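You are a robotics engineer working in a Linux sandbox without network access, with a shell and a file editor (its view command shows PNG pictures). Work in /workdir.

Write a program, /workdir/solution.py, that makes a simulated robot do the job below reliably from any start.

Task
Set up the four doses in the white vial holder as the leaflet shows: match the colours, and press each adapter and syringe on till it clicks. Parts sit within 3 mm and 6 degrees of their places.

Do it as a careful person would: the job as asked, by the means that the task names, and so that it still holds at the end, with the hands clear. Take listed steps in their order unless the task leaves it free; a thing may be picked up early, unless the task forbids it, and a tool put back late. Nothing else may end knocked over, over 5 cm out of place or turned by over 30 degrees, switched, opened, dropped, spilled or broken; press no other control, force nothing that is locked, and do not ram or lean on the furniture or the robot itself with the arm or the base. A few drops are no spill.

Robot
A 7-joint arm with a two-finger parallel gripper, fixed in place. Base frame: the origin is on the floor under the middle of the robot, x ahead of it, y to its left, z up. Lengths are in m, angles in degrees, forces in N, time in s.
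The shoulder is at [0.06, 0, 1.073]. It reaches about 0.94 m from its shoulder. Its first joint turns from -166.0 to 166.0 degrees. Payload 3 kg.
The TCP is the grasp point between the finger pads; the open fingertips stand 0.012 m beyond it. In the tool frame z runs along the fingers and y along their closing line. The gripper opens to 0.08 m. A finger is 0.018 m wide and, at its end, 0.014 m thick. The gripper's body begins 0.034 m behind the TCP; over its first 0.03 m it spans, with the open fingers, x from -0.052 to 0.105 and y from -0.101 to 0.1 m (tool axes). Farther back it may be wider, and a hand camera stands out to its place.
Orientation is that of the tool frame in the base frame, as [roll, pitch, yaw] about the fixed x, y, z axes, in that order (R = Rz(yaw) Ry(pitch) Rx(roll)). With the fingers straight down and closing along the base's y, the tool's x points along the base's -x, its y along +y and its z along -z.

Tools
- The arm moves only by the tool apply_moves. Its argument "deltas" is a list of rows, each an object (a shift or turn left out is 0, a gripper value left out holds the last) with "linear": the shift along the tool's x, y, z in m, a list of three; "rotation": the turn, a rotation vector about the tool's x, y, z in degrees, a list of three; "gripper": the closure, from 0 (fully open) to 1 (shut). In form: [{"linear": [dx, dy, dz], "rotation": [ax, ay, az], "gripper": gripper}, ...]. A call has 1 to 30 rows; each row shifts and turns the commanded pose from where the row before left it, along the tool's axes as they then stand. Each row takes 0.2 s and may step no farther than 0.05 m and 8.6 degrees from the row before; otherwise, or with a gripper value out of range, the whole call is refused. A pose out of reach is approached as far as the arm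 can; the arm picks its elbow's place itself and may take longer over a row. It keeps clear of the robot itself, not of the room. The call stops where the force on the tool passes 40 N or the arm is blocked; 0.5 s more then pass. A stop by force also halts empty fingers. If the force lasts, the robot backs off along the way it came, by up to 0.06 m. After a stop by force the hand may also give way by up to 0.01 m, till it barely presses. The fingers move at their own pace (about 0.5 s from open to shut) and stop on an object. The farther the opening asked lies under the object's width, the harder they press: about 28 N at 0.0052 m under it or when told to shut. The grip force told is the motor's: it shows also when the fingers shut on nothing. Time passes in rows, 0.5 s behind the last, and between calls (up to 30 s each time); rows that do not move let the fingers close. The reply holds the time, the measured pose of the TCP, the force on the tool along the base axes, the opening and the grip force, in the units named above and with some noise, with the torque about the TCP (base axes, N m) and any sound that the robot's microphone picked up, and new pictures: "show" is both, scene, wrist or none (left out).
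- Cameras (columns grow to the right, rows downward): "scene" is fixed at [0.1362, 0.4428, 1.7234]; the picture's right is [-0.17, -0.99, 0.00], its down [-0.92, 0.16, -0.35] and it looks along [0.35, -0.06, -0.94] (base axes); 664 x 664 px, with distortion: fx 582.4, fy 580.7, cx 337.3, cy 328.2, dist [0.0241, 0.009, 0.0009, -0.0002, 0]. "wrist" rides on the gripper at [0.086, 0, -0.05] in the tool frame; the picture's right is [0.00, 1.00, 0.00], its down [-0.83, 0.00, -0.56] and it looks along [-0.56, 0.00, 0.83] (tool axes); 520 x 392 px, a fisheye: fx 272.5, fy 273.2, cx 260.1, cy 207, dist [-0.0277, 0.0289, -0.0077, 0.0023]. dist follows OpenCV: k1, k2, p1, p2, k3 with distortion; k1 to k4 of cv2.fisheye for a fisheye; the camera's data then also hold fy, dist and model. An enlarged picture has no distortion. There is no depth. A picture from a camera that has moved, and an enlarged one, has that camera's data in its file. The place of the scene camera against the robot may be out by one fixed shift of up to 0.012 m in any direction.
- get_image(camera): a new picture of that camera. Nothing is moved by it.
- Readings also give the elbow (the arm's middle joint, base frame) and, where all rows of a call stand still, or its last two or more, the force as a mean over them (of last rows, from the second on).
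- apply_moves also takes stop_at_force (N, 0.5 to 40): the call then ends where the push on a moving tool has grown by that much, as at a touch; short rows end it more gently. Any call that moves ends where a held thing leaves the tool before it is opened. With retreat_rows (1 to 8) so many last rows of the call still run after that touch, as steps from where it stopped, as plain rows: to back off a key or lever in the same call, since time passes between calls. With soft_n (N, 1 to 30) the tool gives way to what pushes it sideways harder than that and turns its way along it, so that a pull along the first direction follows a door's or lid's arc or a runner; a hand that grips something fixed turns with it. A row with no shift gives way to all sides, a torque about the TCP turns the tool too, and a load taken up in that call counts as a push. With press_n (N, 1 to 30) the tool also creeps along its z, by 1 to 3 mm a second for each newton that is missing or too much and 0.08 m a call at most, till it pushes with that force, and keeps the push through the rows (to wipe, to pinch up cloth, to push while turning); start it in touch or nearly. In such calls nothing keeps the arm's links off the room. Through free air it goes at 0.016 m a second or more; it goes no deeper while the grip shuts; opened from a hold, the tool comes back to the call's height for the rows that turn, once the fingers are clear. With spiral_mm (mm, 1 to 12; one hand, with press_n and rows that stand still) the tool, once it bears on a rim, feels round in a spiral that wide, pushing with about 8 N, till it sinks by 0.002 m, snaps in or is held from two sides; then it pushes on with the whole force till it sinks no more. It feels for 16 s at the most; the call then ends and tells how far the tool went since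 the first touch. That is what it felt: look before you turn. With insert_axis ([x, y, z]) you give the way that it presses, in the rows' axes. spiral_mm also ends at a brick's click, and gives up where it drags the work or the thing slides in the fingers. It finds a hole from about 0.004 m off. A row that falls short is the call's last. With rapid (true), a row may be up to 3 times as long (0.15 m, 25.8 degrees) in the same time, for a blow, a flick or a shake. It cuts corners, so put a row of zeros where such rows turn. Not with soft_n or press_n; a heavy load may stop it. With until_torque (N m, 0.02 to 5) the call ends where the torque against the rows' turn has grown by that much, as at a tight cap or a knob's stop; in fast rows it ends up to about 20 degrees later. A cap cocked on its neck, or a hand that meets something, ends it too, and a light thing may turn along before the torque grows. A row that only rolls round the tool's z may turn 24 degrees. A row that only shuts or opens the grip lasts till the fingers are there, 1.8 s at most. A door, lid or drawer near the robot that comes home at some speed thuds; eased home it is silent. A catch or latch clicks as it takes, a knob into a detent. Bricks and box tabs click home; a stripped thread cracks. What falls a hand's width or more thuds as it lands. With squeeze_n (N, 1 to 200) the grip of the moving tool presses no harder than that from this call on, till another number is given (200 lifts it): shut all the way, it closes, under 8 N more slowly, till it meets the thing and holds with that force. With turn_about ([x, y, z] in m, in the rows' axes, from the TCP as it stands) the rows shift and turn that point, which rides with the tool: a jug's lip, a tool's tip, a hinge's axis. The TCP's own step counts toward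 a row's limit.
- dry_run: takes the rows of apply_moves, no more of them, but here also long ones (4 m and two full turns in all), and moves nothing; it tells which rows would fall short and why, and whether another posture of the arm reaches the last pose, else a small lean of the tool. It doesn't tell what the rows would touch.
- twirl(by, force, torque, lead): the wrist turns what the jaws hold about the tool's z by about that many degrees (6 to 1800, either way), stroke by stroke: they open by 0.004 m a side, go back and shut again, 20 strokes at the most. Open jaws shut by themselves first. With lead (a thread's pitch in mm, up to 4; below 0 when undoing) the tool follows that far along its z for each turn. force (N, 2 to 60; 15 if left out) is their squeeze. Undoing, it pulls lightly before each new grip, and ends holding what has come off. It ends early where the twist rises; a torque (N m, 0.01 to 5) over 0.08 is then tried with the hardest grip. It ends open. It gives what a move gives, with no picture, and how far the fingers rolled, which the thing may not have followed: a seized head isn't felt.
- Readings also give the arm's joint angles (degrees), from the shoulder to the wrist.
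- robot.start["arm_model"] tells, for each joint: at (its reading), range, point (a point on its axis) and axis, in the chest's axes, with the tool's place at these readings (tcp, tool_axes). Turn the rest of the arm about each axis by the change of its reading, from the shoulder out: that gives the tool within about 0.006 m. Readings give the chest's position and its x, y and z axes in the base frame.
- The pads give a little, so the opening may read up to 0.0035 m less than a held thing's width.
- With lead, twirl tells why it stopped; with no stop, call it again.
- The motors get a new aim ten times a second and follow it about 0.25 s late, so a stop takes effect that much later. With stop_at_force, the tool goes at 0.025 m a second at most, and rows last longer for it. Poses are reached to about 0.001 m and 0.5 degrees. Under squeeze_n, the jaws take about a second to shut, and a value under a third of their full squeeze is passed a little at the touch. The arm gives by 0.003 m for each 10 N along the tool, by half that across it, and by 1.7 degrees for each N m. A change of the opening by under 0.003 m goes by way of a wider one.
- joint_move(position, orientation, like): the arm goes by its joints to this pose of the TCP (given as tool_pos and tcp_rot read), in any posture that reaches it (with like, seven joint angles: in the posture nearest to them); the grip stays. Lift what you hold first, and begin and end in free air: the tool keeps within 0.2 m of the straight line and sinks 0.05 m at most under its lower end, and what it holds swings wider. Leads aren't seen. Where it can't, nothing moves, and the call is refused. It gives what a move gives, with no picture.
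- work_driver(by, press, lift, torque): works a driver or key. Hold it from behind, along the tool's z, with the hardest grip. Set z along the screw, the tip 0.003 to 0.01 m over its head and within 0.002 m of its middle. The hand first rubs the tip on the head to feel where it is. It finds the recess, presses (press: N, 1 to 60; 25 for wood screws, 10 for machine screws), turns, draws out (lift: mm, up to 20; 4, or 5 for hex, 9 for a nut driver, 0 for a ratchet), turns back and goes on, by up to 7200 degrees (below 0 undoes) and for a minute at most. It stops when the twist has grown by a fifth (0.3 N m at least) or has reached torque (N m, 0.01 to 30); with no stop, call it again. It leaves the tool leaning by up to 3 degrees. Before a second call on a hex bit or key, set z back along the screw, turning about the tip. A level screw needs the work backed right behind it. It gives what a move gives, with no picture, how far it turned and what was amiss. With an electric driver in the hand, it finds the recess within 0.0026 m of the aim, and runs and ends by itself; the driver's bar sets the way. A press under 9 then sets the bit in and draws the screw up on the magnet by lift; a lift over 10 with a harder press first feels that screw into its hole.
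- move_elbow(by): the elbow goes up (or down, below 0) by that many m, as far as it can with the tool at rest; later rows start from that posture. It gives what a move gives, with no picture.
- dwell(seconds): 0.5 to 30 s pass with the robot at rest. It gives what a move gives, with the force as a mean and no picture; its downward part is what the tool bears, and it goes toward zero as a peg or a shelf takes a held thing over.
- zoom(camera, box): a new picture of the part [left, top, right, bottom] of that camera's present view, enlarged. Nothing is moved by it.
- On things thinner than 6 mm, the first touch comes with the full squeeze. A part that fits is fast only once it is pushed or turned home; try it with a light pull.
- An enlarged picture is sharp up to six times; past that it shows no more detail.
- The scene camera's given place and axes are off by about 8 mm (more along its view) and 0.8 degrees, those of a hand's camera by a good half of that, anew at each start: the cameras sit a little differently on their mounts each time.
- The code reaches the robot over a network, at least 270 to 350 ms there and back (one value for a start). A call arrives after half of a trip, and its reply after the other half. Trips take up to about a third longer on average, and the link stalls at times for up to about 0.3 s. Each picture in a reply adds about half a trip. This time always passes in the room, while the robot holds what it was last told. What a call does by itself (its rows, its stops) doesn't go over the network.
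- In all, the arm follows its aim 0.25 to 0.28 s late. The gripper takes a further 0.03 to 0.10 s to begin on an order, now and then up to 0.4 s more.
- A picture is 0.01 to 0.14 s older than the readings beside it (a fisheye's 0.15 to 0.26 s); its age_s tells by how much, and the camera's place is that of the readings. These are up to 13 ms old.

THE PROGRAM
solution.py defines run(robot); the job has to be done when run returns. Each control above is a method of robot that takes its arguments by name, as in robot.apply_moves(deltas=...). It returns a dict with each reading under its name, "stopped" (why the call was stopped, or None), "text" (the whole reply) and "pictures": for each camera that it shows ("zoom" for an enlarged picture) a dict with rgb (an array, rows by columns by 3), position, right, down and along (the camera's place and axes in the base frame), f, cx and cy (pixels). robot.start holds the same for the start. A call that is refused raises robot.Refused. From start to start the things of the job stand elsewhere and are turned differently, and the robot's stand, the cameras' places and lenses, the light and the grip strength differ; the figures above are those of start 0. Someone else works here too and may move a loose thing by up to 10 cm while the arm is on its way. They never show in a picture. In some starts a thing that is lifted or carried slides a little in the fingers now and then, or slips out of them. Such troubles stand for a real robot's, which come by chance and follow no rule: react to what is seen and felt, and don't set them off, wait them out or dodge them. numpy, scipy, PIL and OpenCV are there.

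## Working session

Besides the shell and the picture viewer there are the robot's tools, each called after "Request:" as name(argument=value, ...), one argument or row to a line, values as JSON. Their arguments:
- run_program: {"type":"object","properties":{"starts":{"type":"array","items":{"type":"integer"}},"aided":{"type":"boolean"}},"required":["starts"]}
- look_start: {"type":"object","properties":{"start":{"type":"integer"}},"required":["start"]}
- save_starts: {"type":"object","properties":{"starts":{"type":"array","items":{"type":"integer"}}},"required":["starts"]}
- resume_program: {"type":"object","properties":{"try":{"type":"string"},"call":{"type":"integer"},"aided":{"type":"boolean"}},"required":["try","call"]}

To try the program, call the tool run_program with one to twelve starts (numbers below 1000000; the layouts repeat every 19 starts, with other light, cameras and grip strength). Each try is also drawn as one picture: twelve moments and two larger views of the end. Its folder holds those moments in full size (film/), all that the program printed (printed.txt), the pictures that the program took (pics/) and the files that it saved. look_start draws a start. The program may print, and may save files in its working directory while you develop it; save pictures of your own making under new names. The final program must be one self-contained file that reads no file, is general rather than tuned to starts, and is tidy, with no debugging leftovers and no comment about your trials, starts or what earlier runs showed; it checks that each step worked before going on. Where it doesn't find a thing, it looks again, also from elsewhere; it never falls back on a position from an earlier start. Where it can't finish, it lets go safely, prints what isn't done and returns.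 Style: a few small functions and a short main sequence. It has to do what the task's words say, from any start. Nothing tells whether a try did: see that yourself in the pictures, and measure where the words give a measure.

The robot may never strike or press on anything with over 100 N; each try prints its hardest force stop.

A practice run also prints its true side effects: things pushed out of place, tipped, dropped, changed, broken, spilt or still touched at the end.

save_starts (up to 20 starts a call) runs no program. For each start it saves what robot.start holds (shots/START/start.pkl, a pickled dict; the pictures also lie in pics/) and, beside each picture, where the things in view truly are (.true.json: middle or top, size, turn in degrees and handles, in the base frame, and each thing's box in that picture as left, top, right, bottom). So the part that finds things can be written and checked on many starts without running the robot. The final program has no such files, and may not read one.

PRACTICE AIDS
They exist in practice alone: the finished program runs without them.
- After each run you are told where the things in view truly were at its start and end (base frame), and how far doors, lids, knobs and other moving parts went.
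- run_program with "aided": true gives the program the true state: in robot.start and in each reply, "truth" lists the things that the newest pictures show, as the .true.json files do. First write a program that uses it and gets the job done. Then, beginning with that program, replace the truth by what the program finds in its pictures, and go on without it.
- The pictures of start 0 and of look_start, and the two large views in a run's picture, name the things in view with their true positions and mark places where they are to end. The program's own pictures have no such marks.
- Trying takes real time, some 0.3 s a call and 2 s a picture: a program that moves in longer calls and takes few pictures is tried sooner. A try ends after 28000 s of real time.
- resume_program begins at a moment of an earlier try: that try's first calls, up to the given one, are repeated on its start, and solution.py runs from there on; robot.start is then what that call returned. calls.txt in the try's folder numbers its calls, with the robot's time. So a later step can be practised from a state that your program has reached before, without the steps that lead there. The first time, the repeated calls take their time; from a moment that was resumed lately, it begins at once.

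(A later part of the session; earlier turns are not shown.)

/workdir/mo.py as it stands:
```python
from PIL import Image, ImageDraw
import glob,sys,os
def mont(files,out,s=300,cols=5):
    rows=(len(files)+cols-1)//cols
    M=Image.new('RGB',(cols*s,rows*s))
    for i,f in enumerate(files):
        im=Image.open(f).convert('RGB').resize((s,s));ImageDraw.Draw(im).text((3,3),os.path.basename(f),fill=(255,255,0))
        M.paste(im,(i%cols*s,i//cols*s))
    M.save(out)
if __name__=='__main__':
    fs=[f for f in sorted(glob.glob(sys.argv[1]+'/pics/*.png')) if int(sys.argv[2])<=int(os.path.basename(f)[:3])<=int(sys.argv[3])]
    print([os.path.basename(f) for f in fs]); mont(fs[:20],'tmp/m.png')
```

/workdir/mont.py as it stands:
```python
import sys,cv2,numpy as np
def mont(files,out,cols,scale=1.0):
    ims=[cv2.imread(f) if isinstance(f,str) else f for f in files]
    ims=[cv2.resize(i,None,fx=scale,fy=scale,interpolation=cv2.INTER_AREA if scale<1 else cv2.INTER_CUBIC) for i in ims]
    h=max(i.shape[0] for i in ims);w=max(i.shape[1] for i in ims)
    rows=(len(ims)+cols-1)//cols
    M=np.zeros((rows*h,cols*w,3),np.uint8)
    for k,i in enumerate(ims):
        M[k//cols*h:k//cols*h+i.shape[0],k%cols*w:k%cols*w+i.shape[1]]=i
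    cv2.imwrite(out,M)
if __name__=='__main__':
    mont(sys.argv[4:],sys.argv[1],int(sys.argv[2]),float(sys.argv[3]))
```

Request:
run_program(
  starts=[2000,2001,2002,2003,2004,2005,2006,2007,2008,2009,2010,2011],
)

```text
start 2000: the program ran to its end; ended at 658 s after 341 calls; force stops 0; side effects: none; picture: runs/047_start2000/film.png
truly, at the start (base frame, m): neck plate middle [0.444, 0.51, 0.746], turned -47.0 degrees; blue band vial middle [0.137, 0.413, 0.775], turned 12.0 degrees; red band vial middle [0.162, 0.54, 0.775], turned -117.0 degrees; green band vial middle [0.284, 0.621, 0.775], turned -128.0 degrees; yellow band vial middle [0.271, 0.36, 0.775], turned -141.0 degrees; blue vial adapter middle [0.202, 0.292, 0.757], turned -136.0 degrees; blue band syringe middle [0.492, 0.271, 0.811], turned -44.0 degrees; red vial adapter middle [0.202, 0.488, 0.757], turned -58.0 degrees; red band syringe middle [0.415, 0.192, 0.811], turned -44.0 degrees; green vial adapter middle [0.196, 0.352, 0.757], turned -149.0 degrees; green band syringe middle [0.455, 0.232, 0.811], turned -44.0 degrees; yellow vial adapter middle [0.328, 0.324, 0.757], turned 16.0 degrees; yellow band syringe middle [0.375, 0.151, 0.811], turned -44.0 degrees; red tape gun middle [0.062, 0.696, 0.769], turned 55.0 degrees; brown ward carton right bottom flap middle [-0.184, 0.77, 0.744], turned to -0.0 degrees (shut 90.0, open 0.0); brown ward carton back bottom flap middle [-0.212, 0.793, 0.751], turned to 0.0 degrees (shut 90.0, open 0.0)
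truly, at the end (base frame, m): neck plate middle [0.352, 0.436, 0.799], turned -45.0 degrees; blue band vial middle [0.285, 0.502, 0.781], turned 13.0 degrees; red band vial middle [0.329, 0.458, 0.781], turned -116.0 degrees; green band vial middle [0.373, 0.414, 0.781], turned -129.0 degrees; yellow band vial middle [0.417, 0.37, 0.781], turned -85.0 degrees; blue vial adapter middle [0.285, 0.502, 0.824], turned -117.0 degrees; blue band syringe middle [0.285, 0.502, 0.897], turned -45.0 degrees; red vial adapter middle [0.329, 0.458, 0.824], turned -56.0 degrees; red band syringe middle [0.329, 0.458, 0.897], turned -45.0 degrees; green vial adapter middle [0.373, 0.414, 0.824], turned -148.0 degrees; green band syringe middle [0.373, 0.415, 0.897], turned -45.0 degrees; yellow vial adapter middle [0.417, 0.37, 0.824], turned -13.0 degrees; yellow band syringe middle [0.417, 0.37, 0.897], turned -44.0 degrees; syringe stand middle [0.434, 0.211, 0.76], turned -44.0 degrees
truly, parts that move: brown ward carton right bottom flap turns from 90 (shut) to 0 (open) degrees: -0 at the start, -0 to -0 on the way, -0 at the end; brown ward carton back bottom flap turns from 90 (shut) to 0 (open) degrees: 0 at the start, 0 to 0 on the way, 0 at the end; left spill locker door turns from 0 (shut) to 105 (open) degrees: 0 at the start, 0 to 0 on the way, 0 at the end; brown ward carton right wall turns from 90 (shut) to 0 (open) degrees: 2 at the start, 2 to 2 on the way, 2 at the end
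All four doses are set up.

start 2001: the program ran to its end; ended at 620 s after 314 calls; force stops 0; side effects: none; picture: runs/047_start2001/film.png
truly, at the start (base frame, m): neck plate middle [0.526, 0.537, 0.746], turned -43.0 degrees; blue band vial middle [0.253, 0.382, 0.775], turned -90.0 degrees; red band vial middle [0.31, 0.741, 0.775], turned 144.0 degrees; green band vial middle [0.214, 0.608, 0.775], turned -141.0 degrees; yellow band vial middle [0.357, 0.284, 0.775], turned -97.0 degrees; blue vial adapter middle [0.221, 0.53, 0.757], turned -73.0 degrees; blue band syringe middle [0.566, 0.381, 0.811], turned -44.0 degrees; red vial adapter middle [0.312, 0.431, 0.757], turned -29.0 degrees; red band syringe middle [0.49, 0.301, 0.811], turned -44.0 degrees; green vial adapter middle [0.143, 0.529, 0.757], turned -87.0 degrees; green band syringe middle [0.529, 0.341, 0.811], turned -44.0 degrees; yellow vial adapter middle [0.183, 0.455, 0.757], turned 109.0 degrees; yellow band syringe middle [0.45, 0.26, 0.811], turned -44.0 degrees; syringe stand middle [0.508, 0.321, 0.76], turned -44.0 degrees
truly, at the end (base frame, m): neck plate middle [0.387, 0.472, 0.799], turned -45.0 degrees; blue band vial middle [0.32, 0.537, 0.781], turned -89.0 degrees; red band vial middle [0.365, 0.494, 0.781], turned 145.0 degrees; green band vial middle [0.409, 0.45, 0.781], turned -141.0 degrees; yellow band vial middle [0.452, 0.406, 0.781], turned -136.0 degrees; blue vial adapter middle [0.32, 0.537, 0.824], turned -73.0 degrees; blue band syringe middle [0.321, 0.537, 0.897], turned -45.0 degrees; red vial adapter middle [0.365, 0.494, 0.824], turned -28.0 degrees; red band syringe middle [0.365, 0.494, 0.897], turned -45.0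 degrees; green vial adapter middle [0.409, 0.45, 0.824], turned -86.0 degrees; green band syringe middle [0.41, 0.45, 0.897], turned -45.0 degrees; yellow vial adapter middle [0.452, 0.406, 0.824], turned 170.0 degrees; yellow band syringe middle [0.453, 0.406, 0.897], turned -45.0 degrees; syringe stand middle [0.508, 0.321, 0.76], turned -44.0 degrees
truly, parts that move: left spill locker door turns from 0 (shut) to 105 (open) degrees: 0 at the start, 0 to 0 on the way, 0 at the end; brown ward carton right top flap turns from 90 (shut) to 0 (open) degrees: -0 at the start, -0 to -0 on the way, -0 at the end; brown ward carton right wall turns from 90 (shut) to 0 (open) degrees: 2 at the start, 2 to 2 on the way, 2 at the end; brown ward carton right bottom flap turns from 90 (shut) to 0 (open) degrees: -0 at the start, -0 to -0 on the way, -0 at the end
All four doses are set up.

start 2002: the program ran to its end; ended at 603 s after 317 calls; force stops 0; side effects: none; picture: runs/047_start2002/film.png
truly, at the start (base frame, m): neck plate middle [0.468, 0.496, 0.746], turned -40.0 degrees; blue band vial middle [0.29, 0.593, 0.775], turned -103.0 degrees; red band vial middle [0.204, 0.441, 0.775], turned 0.0 degrees; green band vial middle [0.353, 0.648, 0.775], turned 135.0 degrees; yellow band vial middle [0.169, 0.525, 0.775], turned -78.0 degrees; blue vial adapter middle [0.218, 0.571, 0.757], turned 80.0 degrees; blue band syringe middle [0.601, 0.298, 0.811], turned -48.0 degrees; red vial adapter middle [0.334, 0.287, 0.757], turned 66.0 degrees; red band syringe middle [0.519, 0.224, 0.811], turned -48.0 degrees; green vial adapter middle [0.281, 0.32, 0.757], turned 84.0 degrees; green band syringe middle [0.561, 0.261, 0.811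], turned -48.0 degrees; yellow vial adapter middle [0.408, 0.245, 0.757], turned -86.0 degrees; yellow band syringe middle [0.476, 0.186, 0.811], turned -48.0 degrees; syringe stand middle [0.538, 0.242, 0.76], turned -48.0 degrees
truly, at the end (base frame, m): neck plate middle [0.387, 0.402, 0.799], turned -45.0 degrees; blue band vial middle [0.321, 0.466, 0.781], turned -103.0 degrees; red band vial middle [0.364, 0.424, 0.781], turned -2.0 degrees; green band vial middle [0.408, 0.379, 0.781], turned 136.0 degrees; yellow band vial middle [0.452, 0.336, 0.781], turned -119.0 degrees; blue vial adapter middle [0.321, 0.466, 0.824], turned 78.0 degrees; blue band syringe middle [0.322, 0.467, 0.897], turned -45.0 degrees; red vial adapter middle [0.364, 0.424, 0.824], turned 63.0 degrees; red band syringe middle [0.365, 0.423, 0.897], turned -45.0 degrees; green vial adapter middle [0.408, 0.379, 0.824], turned 86.0 degrees; green band syringe middle [0.409, 0.379, 0.897], turned -44.0 degrees; yellow vial adapter middle [0.452, 0.335, 0.824], turned -87.0 degrees; yellow band syringe middle [0.452, 0.335, 0.897], turned -44.0 degrees; syringe stand middle [0.539, 0.242, 0.76], turned -48.0 degrees
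truly, parts that move: left spill locker door turns from 0 (shut) to 105 (open) degrees: 0 at the start, 0 to 0 on the way, 0 at the end; brown ward carton right wall turns from 90 (shut) to 0 (open) degrees: 2 at the start, 2 to 2 on the way, 2 at the end; brown ward carton right bottom flap turns from 90 (shut) to 0 (open) degrees: -0 at the start, -0 to -0 on the way, -0 at the end
All four doses are set up.

start 2003: the program ran to its end; ended at 635 s after 328 calls; force stops 0; side effects: none; picture: runs/047_start2003/film.png
truly, at the start (base frame, m): neck plate middle [0.583, 0.139, 0.746], turned -70.0 degrees; blue band vial middle [0.295, 0.272, 0.775], turned -154.0 degrees; red band vial middle [0.44, 0.319, 0.775], turned -13.0 degrees; green band vial middle [0.387, 0.183, 0.775], turned -40.0 degrees; yellow band vial middle [0.303, 0.138, 0.775], turned -29.0 degrees; blue vial adapter middle [0.361, 0.033, 0.757], turned 13.0 degrees; blue band syringe middle [0.583, -0.167, 0.811], turned -94.0 degrees; red vial adapter middle [0.306, -0.113, 0.757], turned 84.0 degrees; red band syringe middle [0.473, -0.159, 0.811], turned -94.0 degrees; green vial adapter middle [0.361, -0.033, 0.757], turned -39.0 degrees; green band syringe middle [0.529, -0.164, 0.811], turned -94.0 degrees; yellow vial adapter middle [0.278, 0.019, 0.757], turned 24.0 degrees; yellow band syringe middle [0.416, -0.154, 0.811], turned -94.0 degrees; syringe stand middle [0.5, -0.16, 0.76], turned -94.0 degrees
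truly, at the end (base frame, m): neck plate middle [0.457, 0.061, 0.799], turned -90.0 degrees; blue band vial middle [0.456, 0.153, 0.781], turned -156.0 degrees; red band vial middle [0.457, 0.091, 0.781], turned -13.0 degrees; green band vial middle [0.456, 0.029, 0.781], turned -40.0 degrees; yellow band vial middle [0.456, -0.032, 0.781], turned 22.0 degrees; blue vial adapter middle [0.456, 0.153, 0.824], turned 13.0 degrees; blue band syringe middle [0.457, 0.152, 0.897], turned -90.0 degrees; red vial adapter middle [0.457, 0.091, 0.824], turned 85.0 degrees; red band syringe middle [0.458, 0.091, 0.897], turned -90.0 degrees; green vial adapter middle [0.456, 0.029, 0.824], turned -39.0 degrees; green band syringe middle [0.457, 0.029, 0.897], turned -90.0 degrees; yellow vial adapter middle [0.456, -0.033, 0.824], turned 44.0 degrees; yellow band syringe middle [0.457, -0.033, 0.897], turned -90.0 degrees; syringe stand middle [0.5, -0.16, 0.76], turned -94.0 degrees; dose leaflet middle [0.775, 0.121, 0.873], turned -92.0 degrees
truly, parts that move: left spill locker door turns from 0 (shut) to 105 (open) degrees: 0 at the start, 0 to 0 on the way, 0 at the end; brown ward carton right bottom flap turns from 90 (shut) to 0 (open) degrees: -0 at the start, -0 to -0 on the way, -0 at the end; brown ward carton right wall turns from 90 (shut) to 0 (open) degrees: 2 at the start, 2 to 2 on the way, 2 at the end
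All four doses are set up.

start 2004: the program ran to its end; ended at 663 s after 341 calls; force stops 0; side effects: none; picture: runs/047_start2004/film.png
truly, at the start (base frame, m): neck plate middle [0.462, 0.482, 0.746], turned -41.0 degrees; blue band vial middle [0.146, 0.517, 0.775], turned 109.0 degrees; red band vial middle [0.141, 0.414, 0.775], turned 81.0 degrees; green band vial middle [0.242, 0.534, 0.775], turned -43.0 degrees; yellow band vial middle [0.225, 0.342, 0.775], turned 54.0 degrees; blue vial adapter middle [0.201, 0.468, 0.757], turned 155.0 degrees; blue band syringe middle [0.591, 0.331, 0.811], turned -41.0 degrees; red vial adapter middle [0.344, 0.335, 0.757], turned 152.0 degrees; red band syringe middle [0.519, 0.247, 0.811], turned -41.0 degrees; green vial adapter middle [0.365, 0.281, 0.757], turned 64.0 degrees; green band syringe middle [0.556, 0.289, 0.811], turned -41.0 degrees; yellow vial adapter middle [0.395, 0.234, 0.757], turned 39.0 degrees; yellow band syringe middle [0.481, 0.204, 0.811], turned -41.0 degrees; syringe stand middle [0.536, 0.267, 0.76], turned -41.0 degrees
truly, at the end (base frame, m): neck plate middle [0.387, 0.401, 0.799], turned -45.0 degrees; blue band vial middle [0.32, 0.467, 0.781], turned 109.0 degrees; red band vial middle [0.364, 0.423, 0.781], turned 81.0 degrees; green band vial middle [0.408, 0.379, 0.781], turned -43.0 degrees; yellow band vial middle [0.452, 0.335, 0.781], turned -97.0 degrees; blue vial adapter middle [0.321, 0.467, 0.824], turned 155.0 degrees; blue band syringe middle [0.321, 0.466, 0.897], turned -45.0 degrees; red vial adapter middle [0.364, 0.423, 0.824], turned 152.0 degrees; red band syringe middle [0.365, 0.423, 0.897], turned -45.0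 degrees; green vial adapter middle [0.408, 0.379, 0.824], turned 64.0 degrees; green band syringe middle [0.409, 0.379, 0.897], turned -45.0 degrees; yellow vial adapter middle [0.452, 0.335, 0.824], turned 29.0 degrees; yellow band syringe middle [0.454, 0.335, 0.897], turned -45.0 degrees; syringe stand middle [0.536, 0.267, 0.76], turned -41.0 degrees
truly, parts that move: left spill locker door turns from 0 (shut) to 105 (open) degrees: 0 at the start, 0 to 0 on the way, 0 at the end; brown ward carton right wall turns from 90 (shut) to 0 (open) degrees: 2 at the start, 2 to 2 on the way, 2 at the end; brown ward carton right bottom flap turns from 90 (shut) to 0 (open) degrees: -0 at the start, -0 to -0 on the way, -0 at the end
All four doses are set up.

start 2005: the program ran to its end; ended at 716 s after 338 calls; force stops 0; side effects: none; picture: runs/047_start2005/film.png
truly, at the start (base frame, m): neck plate middle [0.496, 0.609, 0.746], turned 130.0 degrees; blue band vial middle [0.32, 0.321, 0.775], turned 36.0 degrees; red band vial middle [0.124, 0.461, 0.775], turned 136.0 degrees; green band vial middle [0.195, 0.49, 0.775], turned -105.0 degrees; yellow band vial middle [0.158, 0.615, 0.775], turned -44.0 degrees; blue vial adapter middle [0.391, 0.194, 0.757], turned 22.0 degrees; blue band syringe middle [0.575, 0.341, 0.811], turned -53.0 degrees; red vial adapter middle [0.617, 0.393, 0.757], turned -19.0 degrees; red band syringe middle [0.487, 0.274, 0.811], turned -53.0 degrees; green vial adapter middle [0.253, 0.676, 0.757], turned 163.0 degrees; green band syringe middle [0.532, 0.308, 0.811], turned -53.0 degrees; yellow vial adapter middle [0.332, 0.42, 0.757], turned 45.0 degrees; yellow band syringe middle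 [0.44, 0.24, 0.811], turned -53.0 degrees
truly, at the end (base frame, m): neck plate middle [0.386, 0.472, 0.799], turned 135.0 degrees; blue band vial middle [0.321, 0.537, 0.781], turned 35.0 degrees; red band vial middle [0.365, 0.493, 0.781], turned 137.0 degrees; green band vial middle [0.408, 0.45, 0.781], turned -104.0 degrees; yellow band vial middle [0.452, 0.405, 0.781], turned -9.0 degrees; blue vial adapter middle [0.321, 0.537, 0.824], turned 23.0 degrees; blue band syringe middle [0.321, 0.537, 0.897], turned -44.0 degrees; red vial adapter middle [0.365, 0.493, 0.824], turned -20.0 degrees; red band syringe middle [0.365, 0.492, 0.897], turned -45.0 degrees; green vial adapter middle [0.409, 0.45, 0.824], turned 155.0 degrees; green band syringe middle [0.409, 0.45, 0.897], turned -45.0 degrees; yellow vial adapter middle [0.452, 0.405, 0.824], turned 44.0 degrees; yellow band syringe middle [0.453, 0.405, 0.897], turned -45.0 degrees; syringe stand middle [0.508, 0.291, 0.76], turned -53.0 degrees
truly, parts that move: left spill locker door turns from 0 (shut) to 105 (open) degrees: 0 at the start, 0 to 0 on the way, 0 at the end; brown ward carton right bottom flap turns from 90 (shut) to 0 (open) degrees: -0 at the start, -0 to -0 on the way, -0 at the end; brown ward carton right wall turns from 90 (shut) to 0 (open) degrees: 2 at the start, 2 to 2 on the way, 2 at the end
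All four doses are set up.

start 2006: the program ran to its end; ended at 649 s after 337 calls; force stops 0; side effects: none; picture: runs/047_start2006/film.png
truly, at the start (base frame, m): neck plate middle [0.463, 0.535, 0.746], turned -43.0 degrees; blue band vial middle [0.345, 0.773, 0.775], turned -1.0 degrees; red band vial middle [0.12, 0.555, 0.775], turned 93.0 degrees; green band vial middle [0.238, 0.48, 0.775], turned -51.0 degrees; yellow band vial middle [0.094, 0.475, 0.775], turned -179.0 degrees; blue vial adapter middle [0.275, 0.677, 0.757], turned 34.0 degrees; blue band syringe middle [0.619, 0.401, 0.811], turned -47.0 degrees; red vial adapter middle [0.351, 0.414, 0.757], turned -93.0 degrees; red band syringe middle [0.539, 0.325, 0.811], turned -47.0 degrees; green vial adapter middle [0.251, 0.6, 0.757], turned -75.0 degrees; green band syringe middle [0.58, 0.363, 0.811], turned -47.0 degrees; yellow vial adapter middle [0.391, 0.261, 0.757], turned -55.0 degrees; yellow band syringe middle [0.497, 0.286, 0.811], turned -47.0 degrees; red tape gun middle [0.097, 0.732, 0.769], turned 55.0 degrees
truly, at the end (base frame, m): neck plate middle [0.387, 0.472, 0.799], turned -45.0 degrees; blue band vial middle [0.32, 0.537, 0.781], turned 37.0 degrees; red band vial middle [0.364, 0.494, 0.781], turned 92.0 degrees; green band vial middle [0.408, 0.45, 0.781], turned -52.0 degrees; yellow band vial middle [0.452, 0.405, 0.781], turned 31.0 degrees; blue vial adapter middle [0.32, 0.537, 0.824], turned 34.0 degrees; blue band syringe middle [0.321, 0.537, 0.897], turned -45.0 degrees; red vial adapter middle [0.364, 0.493, 0.824], turned -95.0 degrees; red band syringe middle [0.365, 0.493, 0.897], turned -45.0 degrees;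 green vial adapter middle [0.408, 0.45, 0.824], turned -76.0 degrees; green band syringe middle [0.408, 0.449, 0.897], turned -45.0 degrees; yellow vial adapter middle [0.452, 0.405, 0.824], turned -54.0 degrees; yellow band syringe middle [0.452, 0.405, 0.897], turned -45.0 degrees; syringe stand middle [0.558, 0.344, 0.76], turned -47.0 degrees
truly, parts that move: left spill locker door turns from 0 (shut) to 105 (open) degrees: 0 at the start, 0 to 0 on the way, 0 at the end; brown ward carton right top flap turns from 90 (shut) to 0 (open) degrees: -0 at the start, -0 to -0 on the way, -0 at the end; brown ward carton right bottom flap turns from 90 (shut) to 0 (open) degrees: -0 at the start, -0 to -0 on the way, -0 at the end; brown ward carton right wall turns from 90 (shut) to 0 (open) degrees: 2 at the start, 2 to 2 on the way, 2 at the end
All four doses are set up.

start 2007: the program ran to its end; ended at 725 s after 354 calls; force stops 0; side effects: none; picture: runs/047_start2007/film.png
truly, at the start (base frame, m): neck plate middle [0.461, 0.671, 0.746], turned -58.0 degrees; blue band vial middle [0.224, 0.765, 0.775], turned 139.0 degrees; red band vial middle [0.353, 0.44, 0.775], turned 21.0 degrees; green band vial middle [0.318, 0.809, 0.775], turned 88.0 degrees; yellow band vial middle [0.131, 0.699, 0.775], turned 134.0 degrees; blue vial adapter middle [0.168, 0.603, 0.757], turned 38.0 degrees; blue band syringe middle [0.585, 0.502, 0.811], turned -45.0 degrees; red vial adapter middle [0.412, 0.345, 0.757], turned -127.0 degrees; red band syringe middle [0.507, 0.423, 0.811], turned -45.0 degrees; green vial adapter middle [0.208, 0.487, 0.757], turned 55.0 degrees; green band syringe middle [0.547, 0.462, 0.811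], turned -45.0 degrees; yellow vial adapter middle [0.274, 0.518, 0.757], turned 76.0 degrees; yellow band syringe middle [0.466, 0.382, 0.811], turned -45.0 degrees; syringe stand middle [0.525, 0.442, 0.76], turned -45.0 degrees
truly, at the end (base frame, m): neck plate middle [0.352, 0.578, 0.799], turned -45.0 degrees; blue band vial middle [0.285, 0.643, 0.781], turned 139.0 degrees; red band vial middle [0.329, 0.6, 0.781], turned 70.0 degrees; green band vial middle [0.372, 0.555, 0.781], turned 29.0 degrees; yellow band vial middle [0.417, 0.512, 0.781], turned 134.0 degrees; blue vial adapter middle [0.285, 0.643, 0.824], turned 38.0 degrees; blue band syringe middle [0.286, 0.643, 0.897], turned -45.0 degrees; red vial adapter middle [0.329, 0.6, 0.824], turned -125.0 degrees; red band syringe middle [0.329, 0.6, 0.897], turned -45.0 degrees; green vial adapter middle [0.372, 0.555, 0.824], turned 56.0 degrees; green band syringe middle [0.373, 0.555, 0.897], turned -45.0 degrees; yellow vial adapter middle [0.417, 0.512, 0.824], turned 75.0 degrees; yellow band syringe middle [0.418, 0.512, 0.897], turned -45.0 degrees; syringe stand middle [0.525, 0.442, 0.76], turned -45.0 degrees
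truly, parts that move: left spill locker door turns from 0 (shut) to 105 (open) degrees: 0 at the start, 0 to 0 on the way, 0 at the end; brown ward carton right wall turns from 90 (shut) to 0 (open) degrees: 2 at the start, 2 to 2 on the way, 2 at the end; brown ward carton right bottom flap turns from 90 (shut) to 0 (open) degrees: -0 at the start, -0 to -0 on the way, -0 at the end
Trouble with the vial of dose 2: it is no longer where it was seen.
All four doses are set up.

start 2008: the program ran to its end; ended at 719 s after 368 calls; force stops 0; side effects: none; picture: runs/047_start2008/film.png
truly, at the start (base frame, m): neck plate middle [0.428, 0.452, 0.746], turned -43.0 degrees; blue band vial middle [0.116, 0.476, 0.775], turned 68.0 degrees; red band vial middle [0.073, 0.417, 0.775], turned 145.0 degrees; green band vial middle [0.263, 0.597, 0.775], turned 19.0 degrees; yellow band vial middle [0.188, 0.316, 0.775], turned 132.0 degrees; blue vial adapter middle [0.147, 0.396, 0.757], turned -102.0 degrees; blue band syringe middle [0.56, 0.288, 0.811], turned -39.0 degrees; red vial adapter middle [0.373, 0.242, 0.757], turned -42.0 degrees; red band syringe middle [0.491, 0.201, 0.811], turned -39.0 degrees; green vial adapter middle [0.333, 0.303, 0.757], turned -178.0 degrees; green band syringe middle [0.527, 0.245, 0.811], turned -39.0 degrees; yellow vial adapter middle [0.292, 0.166, 0.757], turned -85.0 degrees; yellow band syringe middle [0.455, 0.157, 0.811], turned -39.0 degrees; syringe stand middle [0.507, 0.223, 0.76], turned -39.0 degrees; dose leaflet middle [0.556, 0.558, 0.873], turned -47.0 degrees; left spill locker door middle [0.842, 0.156, 0.925], turned to 0.0 degrees (shut 0.0, open 105.0)
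truly, at the end (base frame, m): neck plate middle [0.351, 0.366, 0.799], turned -45.0 degrees; blue band vial middle [0.285, 0.432, 0.781], turned 68.0 degrees; red band vial middle [0.329, 0.388, 0.781], turned 146.0 degrees; green band vial middle [0.373, 0.344, 0.781], turned 19.0 degrees; yellow band vial middle [0.416, 0.3, 0.781], turned 92.0 degrees; blue vial adapter middle [0.285, 0.432, 0.824], turned -101.0 degrees; blue band syringe middle [0.286, 0.432, 0.897], turned -46.0 degrees; red vial adapter middle [0.329, 0.388, 0.824], turned -40.0 degrees; red band syringe middle [0.33, 0.388, 0.897], turned -44.0 degrees; green vial adapter middle [0.373, 0.344, 0.824], turned -178.0 degrees; green band syringe middle [0.374, 0.345, 0.897], turned -45.0 degrees; yellow vial adapter middle [0.416, 0.3, 0.824], turned -94.0 degrees; yellow band syringe middle [0.417, 0.3, 0.897], turned -45.0 degrees; syringe stand middle [0.508, 0.223, 0.76], turned -39.0 degrees; dose leaflet middle [0.556, 0.558, 0.873], turned -47.0 degrees
truly, parts that move: left spill locker door turns from 0 (shut) to 105 (open) degrees: 0 at the start, 0 to 0 on the way, 0 at the end; brown ward carton right wall turns from 90 (shut) to 0 (open) degrees: 2 at the start, 2 to 2 on the way, 2 at the end; brown ward carton right bottom flap turns from 90 (shut) to 0 (open) degrees: -0 at the start, -0 to -0 on the way, -0 at the end
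Trouble with the neck plate: it does not sit right in the fingers.
All four doses are set up.

start 2009: the program ran to its end; ended at 665 s after 337 calls; force stops 0; side effects: none; picture: runs/047_start2009/film.png
truly, at the start (base frame, m): neck plate middle [0.532, 0.605, 0.746], turned -42.0 degrees; blue band vial middle [0.284, 0.327, 0.775], turned -1.0 degrees; red band vial middle [0.262, 0.426, 0.775], turned 131.0 degrees; green band vial middle [0.308, 0.712, 0.775], turned 108.0 degrees; yellow band vial middle [0.205, 0.625, 0.775], turned 69.0 degrees; blue vial adapter middle [0.461, 0.351, 0.757], turned 105.0 degrees; blue band syringe middle [0.58, 0.368, 0.811], turned -41.0 degrees; red vial adapter middle [0.308, 0.497, 0.757], turned 48.0 degrees; red band syringe middle [0.509, 0.284, 0.811], turned -41.0 degrees; green vial adapter middle [0.263, 0.575, 0.757], turned 172.0 degrees; green band syringe middle [0.546, 0.326, 0.811], turned -41.0 degrees; yellow vial adapter middle [0.157, 0.572, 0.757], turned -17.0 degrees; yellow band syringe middle [0.471, 0.241, 0.811], turned -41.0 degrees; syringe stand middle [0.526, 0.305, 0.76], turned -41.0 degrees
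truly, at the end (base frame, m): neck plate middle [0.422, 0.507, 0.799], turned -45.0 degrees; blue band vial middle [0.355, 0.572, 0.781], turned 1.0 degrees; red band vial middle [0.4, 0.529, 0.781], turned 131.0 degrees; green band vial middle [0.444, 0.485, 0.781], turned 109.0 degrees; yellow band vial middle [0.488, 0.442, 0.781], turned -81.0 degrees; blue vial adapter middle [0.355, 0.572, 0.824], turned 99.0 degrees; blue band syringe middle [0.356, 0.571, 0.897], turned -44.0 degrees; red vial adapter middle [0.4, 0.529, 0.824], turned 49.0 degrees; red band syringe middle [0.4, 0.528, 0.897], turned -45.0 degrees; green vial adapter middle [0.444, 0.485, 0.824], turned 172.0 degrees; green band syringe middle [0.445, 0.485, 0.897], turned -45.0 degrees; yellow vial adapter middle [0.488, 0.442, 0.824], turned -24.0 degrees; yellow band syringe middle [0.488, 0.441, 0.897], turned -45.0 degrees; syringe stand middle [0.526, 0.305, 0.76], turned -41.0 degrees
truly, parts that move: left spill locker door turns from 0 (shut) to 105 (open) degrees: 0 at the start, 0 to 0 on the way, 0 at the end; brown ward carton right wall turns from 90 (shut) to 0 (open) degrees: 2 at the start, 2 to 2 on the way, 2 at the end; brown ward carton right bottom flap turns from 90 (shut) to 0 (open) degrees: -0 at the start, -0 to -0 on the way, -0 at the end
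All four doses are set up.

start 2010: the program ran to its end; ended at 663 s after 341 calls; force stops 0; side effects: none; picture: runs/047_start2010/film.png
truly, at the start (base frame, m): neck plate middle [0.427, 0.424, 0.746], turned -41.0 degrees; blue band vial middle [0.192, 0.454, 0.775], turned 95.0 degrees; red band vial middle [0.085, 0.419, 0.775], turned 150.0 degrees; green band vial middle [0.236, 0.536, 0.775], turned -131.0 degrees; yellow band vial middle [0.191, 0.289, 0.775], turned 28.0 degrees; blue vial adapter middle [0.307, 0.296, 0.757], turned -133.0 degrees; blue band syringe middle [0.523, 0.229, 0.811], turned -50.0 degrees; red vial adapter middle [0.32, 0.239, 0.757], turned 21.0 degrees; red band syringe middle [0.439, 0.157, 0.811], turned -50.0 degrees; green vial adapter middle [0.123, 0.484, 0.757], turned -36.0 degrees; green band syringe middle [0.482, 0.193, 0.811], turned -50.0 degrees; yellow vial adapter middle [0.213, 0.224, 0.757], turned -142.0 degrees; yellow band syringe middle [0.394, 0.121, 0.811], turned -50.0 degrees; syringe stand middle [0.459, 0.175, 0.76], turned -50.0 degrees
truly, at the end (base frame, m): neck plate middle [0.351, 0.366, 0.799], turned -45.0 degrees; blue band vial middle [0.285, 0.431, 0.781], turned 94.0 degrees; red band vial middle [0.328, 0.388, 0.781], turned 150.0 degrees; green band vial middle [0.373, 0.344, 0.781], turned -130.0 degrees; yellow band vial middle [0.416, 0.3, 0.781], turned -122.0 degrees; blue vial adapter middle [0.285, 0.431, 0.824], turned -132.0 degrees; blue band syringe middle [0.286, 0.431, 0.897], turned -45.0 degrees; red vial adapter middle [0.329, 0.388, 0.824], turned 20.0 degrees; red band syringe middle [0.329, 0.388, 0.897], turned -45.0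 degrees; green vial adapter middle [0.373, 0.344, 0.824], turned -34.0 degrees; green band syringe middle [0.374, 0.344, 0.897], turned -45.0 degrees; yellow vial adapter middle [0.416, 0.3, 0.824], turned -121.0 degrees; yellow band syringe middle [0.417, 0.3, 0.897], turned -45.0 degrees; syringe stand middle [0.459, 0.175, 0.76], turned -50.0 degrees; dose leaflet middle [0.562, 0.573, 0.873], turned -34.0 degrees
truly, parts that move: left spill locker door turns from 0 (shut) to 105 (open) degrees: 0 at the start, 0 to 0 on the way, 0 at the end; brown ward carton right bottom flap turns from 90 (shut) to 0 (open) degrees: -0 at the start, -0 to -0 on the way, -0 at the end; brown ward carton right wall turns from 90 (shut) to 0 (open) degrees: 2 at the start, 2 to 2 on the way, 2 at the end; brown ward carton right top flap turns from 90 (shut) to 0 (open) degrees: -0 at the start, -0 to -0 on the way, -0 at the end
All four doses are set up.

start 2011: the program ran to its end; ended at 737 s after 369 calls; force stops 0; side effects: none; picture: runs/047_start2011/film.png
truly, at the start (base frame, m): neck plate middle [0.371, 0.565, 0.746], turned -45.0 degrees; blue band vial middle [0.002, 0.483, 0.775], turned 74.0 degrees; red band vial middle [0.069, 0.558, 0.775], turned -19.0 degrees; green band vial middle [0.169, 0.62, 0.775], turned -25.0 degrees; yellow band vial middle [0.144, 0.338, 0.775], turned -105.0 degrees; blue vial adapter middle [0.262, 0.397, 0.757], turned -54.0 degrees; blue band syringe middle [0.51, 0.387, 0.811], turned -42.0 degrees; red vial adapter middle [0.227, 0.465, 0.757], turned -7.0 degrees; red band syringe middle [0.436, 0.305, 0.811], turned -42.0 degrees; green vial adapter middle [0.12, 0.423, 0.757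], turned 141.0 degrees; green band syringe middle [0.474, 0.346, 0.811], turned -42.0 degrees; yellow vial adapter middle [0.323, 0.338, 0.757], turned 166.0 degrees; yellow band syringe middle [0.397, 0.263, 0.811], turned -42.0 degrees; syringe stand middle [0.453, 0.325, 0.76], turned -42.0 degrees; left spill locker door middle [0.807, 0.262, 0.925], turned to 0.0 degrees (shut 0.0, open 105.0)
truly, at the end (base frame, m): neck plate middle [0.316, 0.472, 0.799], turned -45.0 degrees; blue band vial middle [0.25, 0.537, 0.781], turned 74.0 degrees; red band vial middle [0.295, 0.494, 0.781], turned 28.0 degrees; green band vial middle [0.337, 0.45, 0.781], turned -25.0 degrees; yellow band vial middle [0.382, 0.406, 0.781], turned 135.0 degrees; blue vial adapter middle [0.25, 0.537, 0.824], turned -55.0 degrees; blue band syringe middle [0.25, 0.537, 0.897], turned -45.0 degrees; red vial adapter middle [0.295, 0.494, 0.824], turned -8.0 degrees; red band syringe middle [0.295, 0.494, 0.897], turned -45.0 degrees; green vial adapter middle [0.337, 0.45, 0.824], turned 146.0 degrees; green band syringe middle [0.338, 0.45, 0.897], turned -45.0 degrees; yellow vial adapter middle [0.382, 0.406, 0.824], turned 157.0 degrees; yellow band syringe middle [0.382, 0.406, 0.897], turned -45.0 degrees; syringe stand middle [0.454, 0.325, 0.76], turned -42.0 degrees
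truly, parts that move: left spill locker door turns from 0 (shut) to 105 (open) degrees: 0 at the start, 0 to 0 on the way, 0 at the end; brown ward carton right bottom flap turns from 90 (shut) to 0 (open) degrees: -0 at the start, -0 to -0 on the way, -0 at the end; brown ward carton right wall turns from 90 (shut) to 0 (open) degrees: 2 at the start, 2 to 2 on the way, 2 at the end
Trouble with the vial of dose 2: it slipped out.
All four doses are set up.
```

View /workdir/runs/047_start2011/film.png

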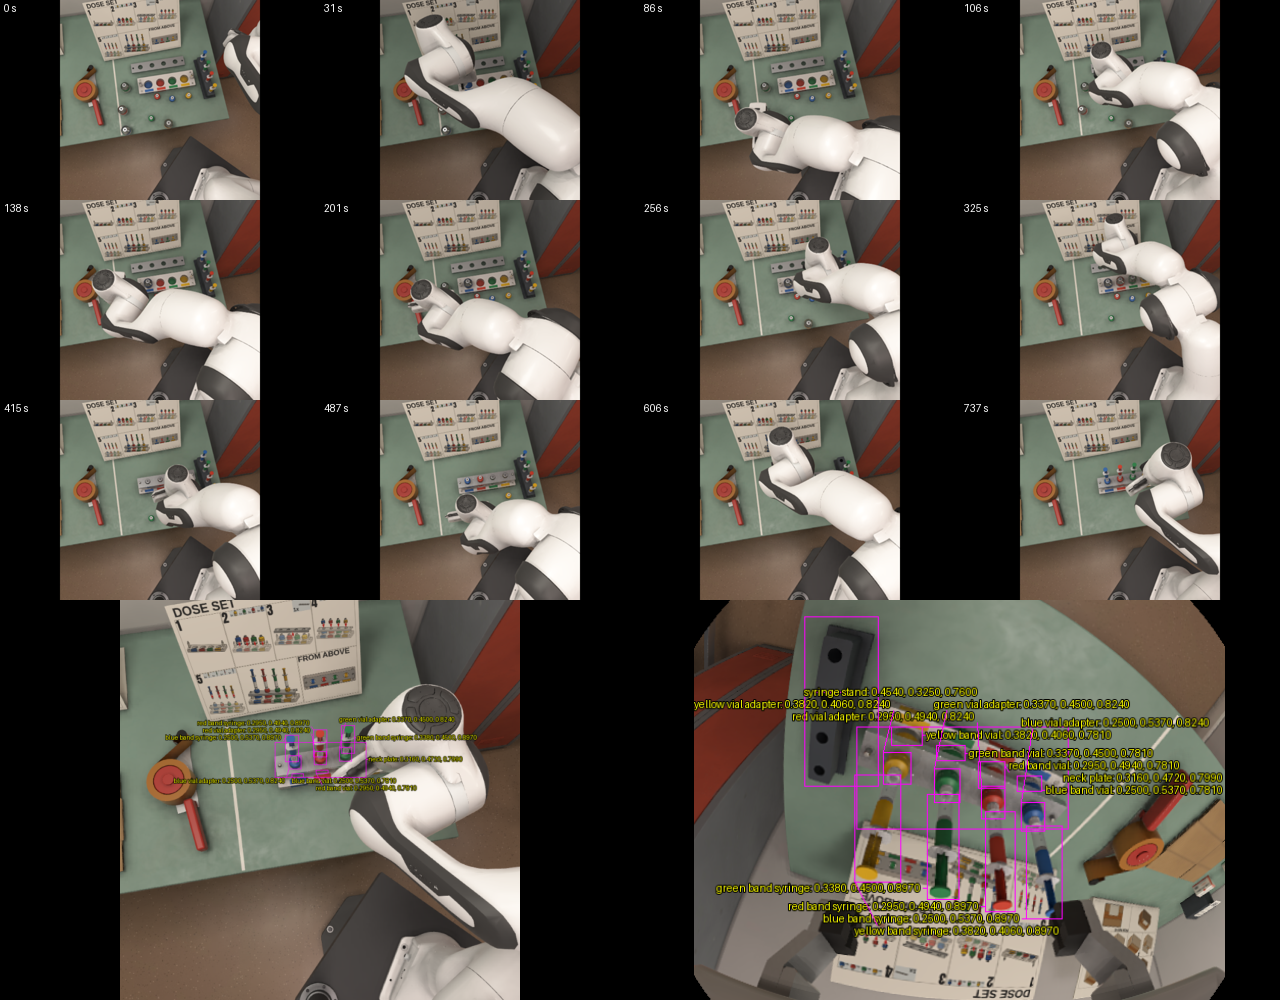

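```bash
cd /workdir; cp solution.py tmp/final_v2.py; cat runs/047_start2008/printed.txt; sed -n 118,150p runs/047_start2008/calls.txt | cut -c1-200; ls runs/047_start2008/pics | sed -n 30,60p | tr '\n' ' '
```

```text
Trouble with the neck plate: it does not sit right in the fingers.
All four doses are set up.
118 252.1 s apply_moves
119 253.9 s apply_moves
120 255.6 s apply_moves
121 256.0 s zoom
122 258.2 s apply_moves
123 258.5 s zoom
124 273.6 s apply_moves
125 273.9 s zoom
126 275.6 s apply_moves
127 276.8 s apply_moves
128 278.2 s apply_moves
129 279.6 s apply_moves
130 280.0 s zoom
131 281.6 s apply_moves
132 284.3 s apply_moves
133 286.9 s apply_moves
134 287.3 s zoom
135 293.1 s apply_moves
136 293.5 s zoom
137 295.4 s apply_moves
138 296.6 s apply_moves
139 297.9 s apply_moves
140 299.3 s apply_moves
141 301.1 s apply_moves
142 302.9 s apply_moves
143 303.2 s zoom
144 304.9 s apply_moves
145 307.5 s apply_moves
146 309.0 s apply_moves
147 310.6 s apply_moves
148 311.9 s joint_move
149 316.5 s apply_moves
150 316.8 s get_image
034_zoom.png 042_zoom.json 042_zoom.png 045_zoom.json 045_zoom.png 048_zoom.json 048_zoom.png 054_zoom.json 054_zoom.png 059_zoom.json 059_zoom.png 067_zoom.json 067_zoom.png 069_zoom.json 069_zoom.png 072_zoom.json 072_zoom.png 077_zoom.json 077_zoom.png 083_zoom.json 083_zoom.png 091_zoom.json 091_zoom.png 093_zoom.json 093_zoom.png 096_zoom.json 096_zoom.png 101_zoom.json 101_zoom.png 106_zoom.json 106_zoom.png 
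```

```bash
cd /workdir; cat mc.py; python mc.py runs/047_start2008 120 145
```

```text
from mo import *
run,a,b=sys.argv[1],int(sys.argv[2]),int(sys.argv[3])
fs=sorted([f for f in glob.glob(run+'/pics/*.png') if not os.path.basename(f).startswith('000')], key=lambda f:int(os.path.basename(f).split('_')[0]))
calls=[int(l.split()[0]) for l in open(run+'/calls.txt') if l.split() and l.split()[0].isdigit() and ('zoom' in l or 'get_image' in l)]
print(len(fs),len(calls))
sel=[(c,f) for c,f in zip(calls,fs) if a<=c<=b]
print([(c,os.path.basename(f)) for c,f in sel])
mont([f for c,f in sel][:12],'tmp/m.png',s=400,cols=min(4,len(sel)))
102 102
[(121, '146_zoom.png'), (123, '148_zoom.png'), (125, '151_zoom.png'), (130, '156_zoom.png'), (134, '160_zoom.png'), (136, '163_zoom.png'), (143, '170_zoom.png')]
```

View /workdir/tmp/m.png

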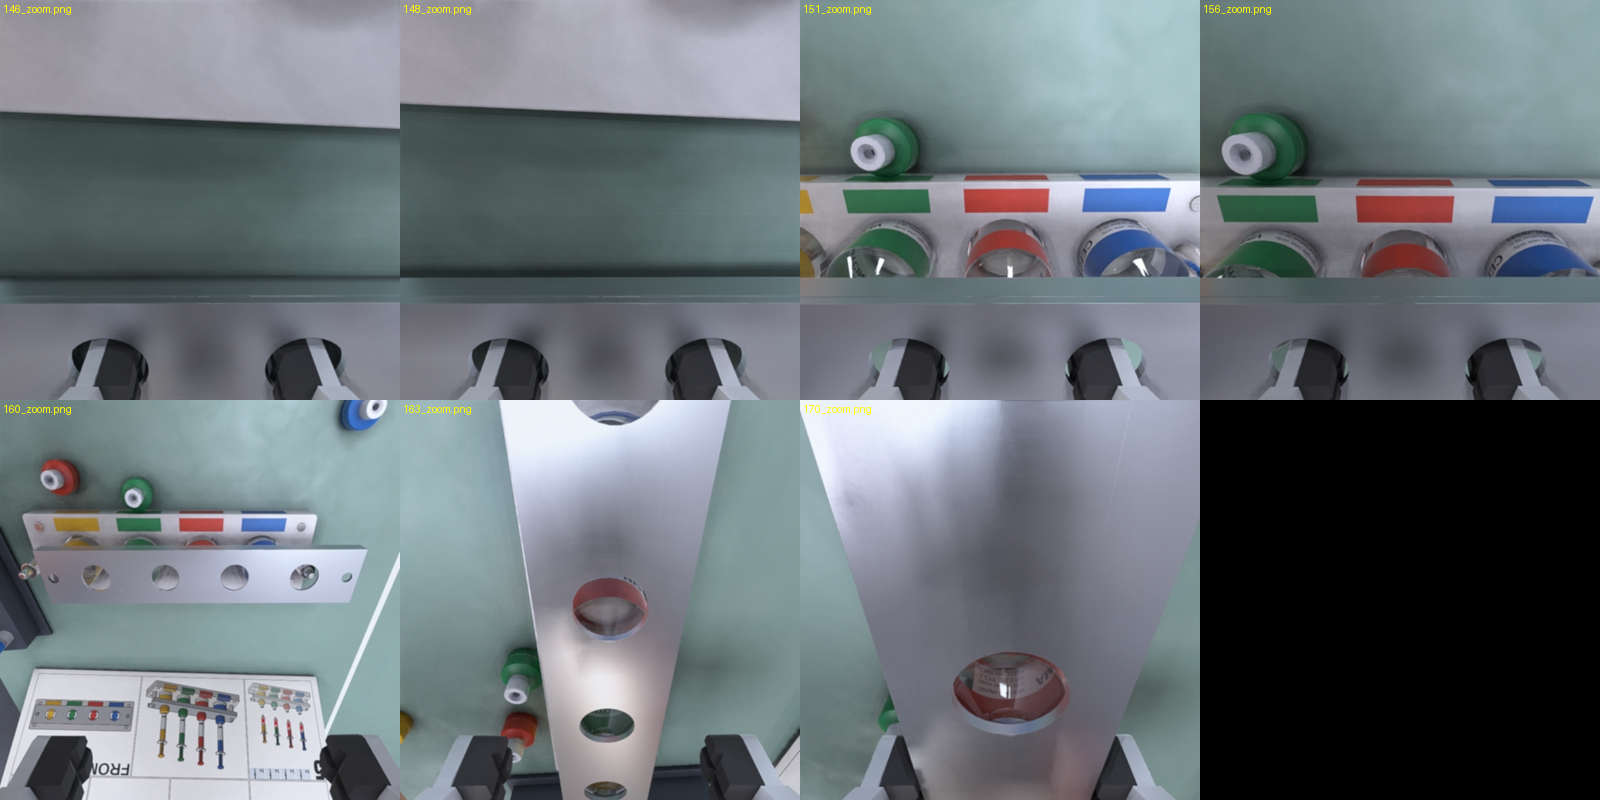

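```bash
cd /workdir; python - <<'E'
import glob,re,numpy as np
rows=[]
for f in sorted(glob.glob('runs/04[0-6]_*/notes.txt')):
    ls=open(f).read().splitlines()
    for i,l in enumerate(ls):
        if 'hoverplate' in l and i+1<len(ls) and 'held' in ls[i+1]:
            k=re.search(r'held (\S+) (\S+) \[(.*?)\] tilt (\S+)',ls[i+1])
            rows.append((float(k[2]),float(k[1]),k[3],f.split('/')[1],l[:60]))
rows.sort()
for r in rows[:16]: print(r)
print(len(rows),np.percentile([r[0] for r in rows],[5,25,50,75]))
big=sorted(rows,key=lambda r:-abs(float(r[2].split()[0])))[:8]
for r in big: print(r)
E
cat dev.py | head -40; cat runs/047_start2008/pics/170_zoom.json
```

```text
(0.62, 0.0428, ' 0.2 -0.3 -0.9', '043_start1041', '[142]   hoverplate 0.9485 [0.4 1.  0. ] -0.0015')
(0.64, 0.0426, ' 0.3 -0.4 -0.4', '043_start1018', '[112]   hoverplate 0.9589 [0.1 0.3 0. ] 0.0509')
(0.64, 0.0428, ' 0.2  1.  -0.2', '046_start1031', '[114]   hoverplate 0.9343 [-0.   0.6  0. ] -0.0084')
(0.66, 0.0427, '-0.3 -0.8 -0.4', '046_start1028', '[114]   hoverplate 0.9485 [0.3 0.8 0. ] 0.0679')
(0.66, 0.0427, '1.  1.  0.1', '043_start1013', '[131]   hoverplate 0.9444 [-0.3 -0.   0. ] -0.0354')
(0.67, 0.0426, ' 0.3  0.8 -0.5', '043_start1012', '[133]   hoverplate 0.9259 [0.2 0.3 0. ] 0.0370')
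(0.67, 0.0427, '-0.3 -0.5 -0.5', '046_start1030', '[132]   hoverplate 0.9562 [-0.3  0.5  0. ] 0.0308')
(0.69, 0.042, ' 0.7  0.8 -0.6', '046_start1037', '[124]   hoverplate 0.9931 [0.6 0.4 0. ] 0.0288')
(0.69, 0.0426, '-0.7 -0.4  0.5', '046_start1038', '[154]   hoverplate 0.9257 [-0.2  0.1  0. ] -0.0144')
(0.69, 0.0427, ' 0.5 -0.  -0.3', '043_start1026', '[113]   hoverplate 0.9568 [-0.   0.1  0. ] -0.0031')
(0.69, 0.0428, ' 0.5 -0.6 -0.6', '046_start1041', '[149]   hoverplate 0.9571 [0.2 0.7 0. ] 0.0060')
(0.69, 0.0429, '-0.1  1.4  0.1', '043_start1023', '[114]   hoverplate 0.9338 [0.  0.4 0. ] -0.0103')
(0.69, 0.0509, '1.1 0.4 0.4', '046_start1031', '[136]   hoverplate 0.8204 [-0.1  0.6  0. ] 0.0512')
(0.7, 0.0426, ' 0.1 -1.1 -0. ', '043_start1027', '[135]   hoverplate 0.9917 [0.1 0.5 0. ] 0.0061')
(0.7, 0.0428, '-0.2 -0.9 -0. ', '046_start1036', '[114]   hoverplate 0.9653 [-0.   0.7  0. ] -0.0148')
(0.7, 0.0428, '-0.6  1.  -0.5', '043_start1021', '[113]   hoverplate 0.9318 [-0.5  0.   0. ] -0.0649')
45 [0.644 0.69  0.74  0.88 ]
(0.9, 0.0508, ' 1.2 -0.2 -0.2', '046_start1024', '[137]   hoverplate 0.7852 [0.2 0.4 0. ] 0.1151')
(0.69, 0.0509, '1.1 0.4 0.4', '046_start1031', '[136]   hoverplate 0.8204 [-0.1  0.6  0. ] 0.0512')
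(0.94, 0.0506, ' 1.1 -0.6 -0.3', '043_start1008', '[136]   hoverplate 0.9161 [0.2 0.4 0. ] 0.0508')
(0.66, 0.0427, '1.  1.  0.1', '043_start1013', '[131]   hoverplate 0.9444 [-0.3 -0.   0. ] -0.0354')
(0.71, 0.0425, '-1.   1.4 -0.3', '046_start1026', '[120]   hoverplate 0.9635 [-0.3  0.1  0. ] 0.0154')
(0.96, 0.0506, '-0.9 -0.8  0. ', '043_start1025', '[113]   hoverplate 0.8951 [0.1 0.3 0. ] 0.0347')
(0.86, 0.051, ' 0.8  0.8 -0.5', '043_start1021', '[135]   hoverplate 0.9869 [-0.2  0.4  0. ] 0.0619')
(0.91, 0.0508, '-0.8 -0.1 -0.3', '043_start1018', '[134]   hoverplate 0.9752 [-0.   0.1  0. ] 0.0874')
import pickle,time,sys,glob
exec(''.join(open(f).read() for f in sorted(glob.glob('/workdir/src/[a-s]_*.py'))))
np.set_printoptions(suppress=True,precision=2,linewidth=200)
def save(fn,im): cv2.imwrite(fn,np.ascontiguousarray(im[...,::-1]))
from mont import mont
{"position": [0.2754, 0.4409, 0.8655], "right": [0.7002, 0.7139, -0.0017], "down": [0.5926, -0.5799, 0.559], "along": [0.3981, -0.3924, -0.8292], "f": 356.3, "cx": 260.0, "cy": 296.3, "age_s": 0.179}
```

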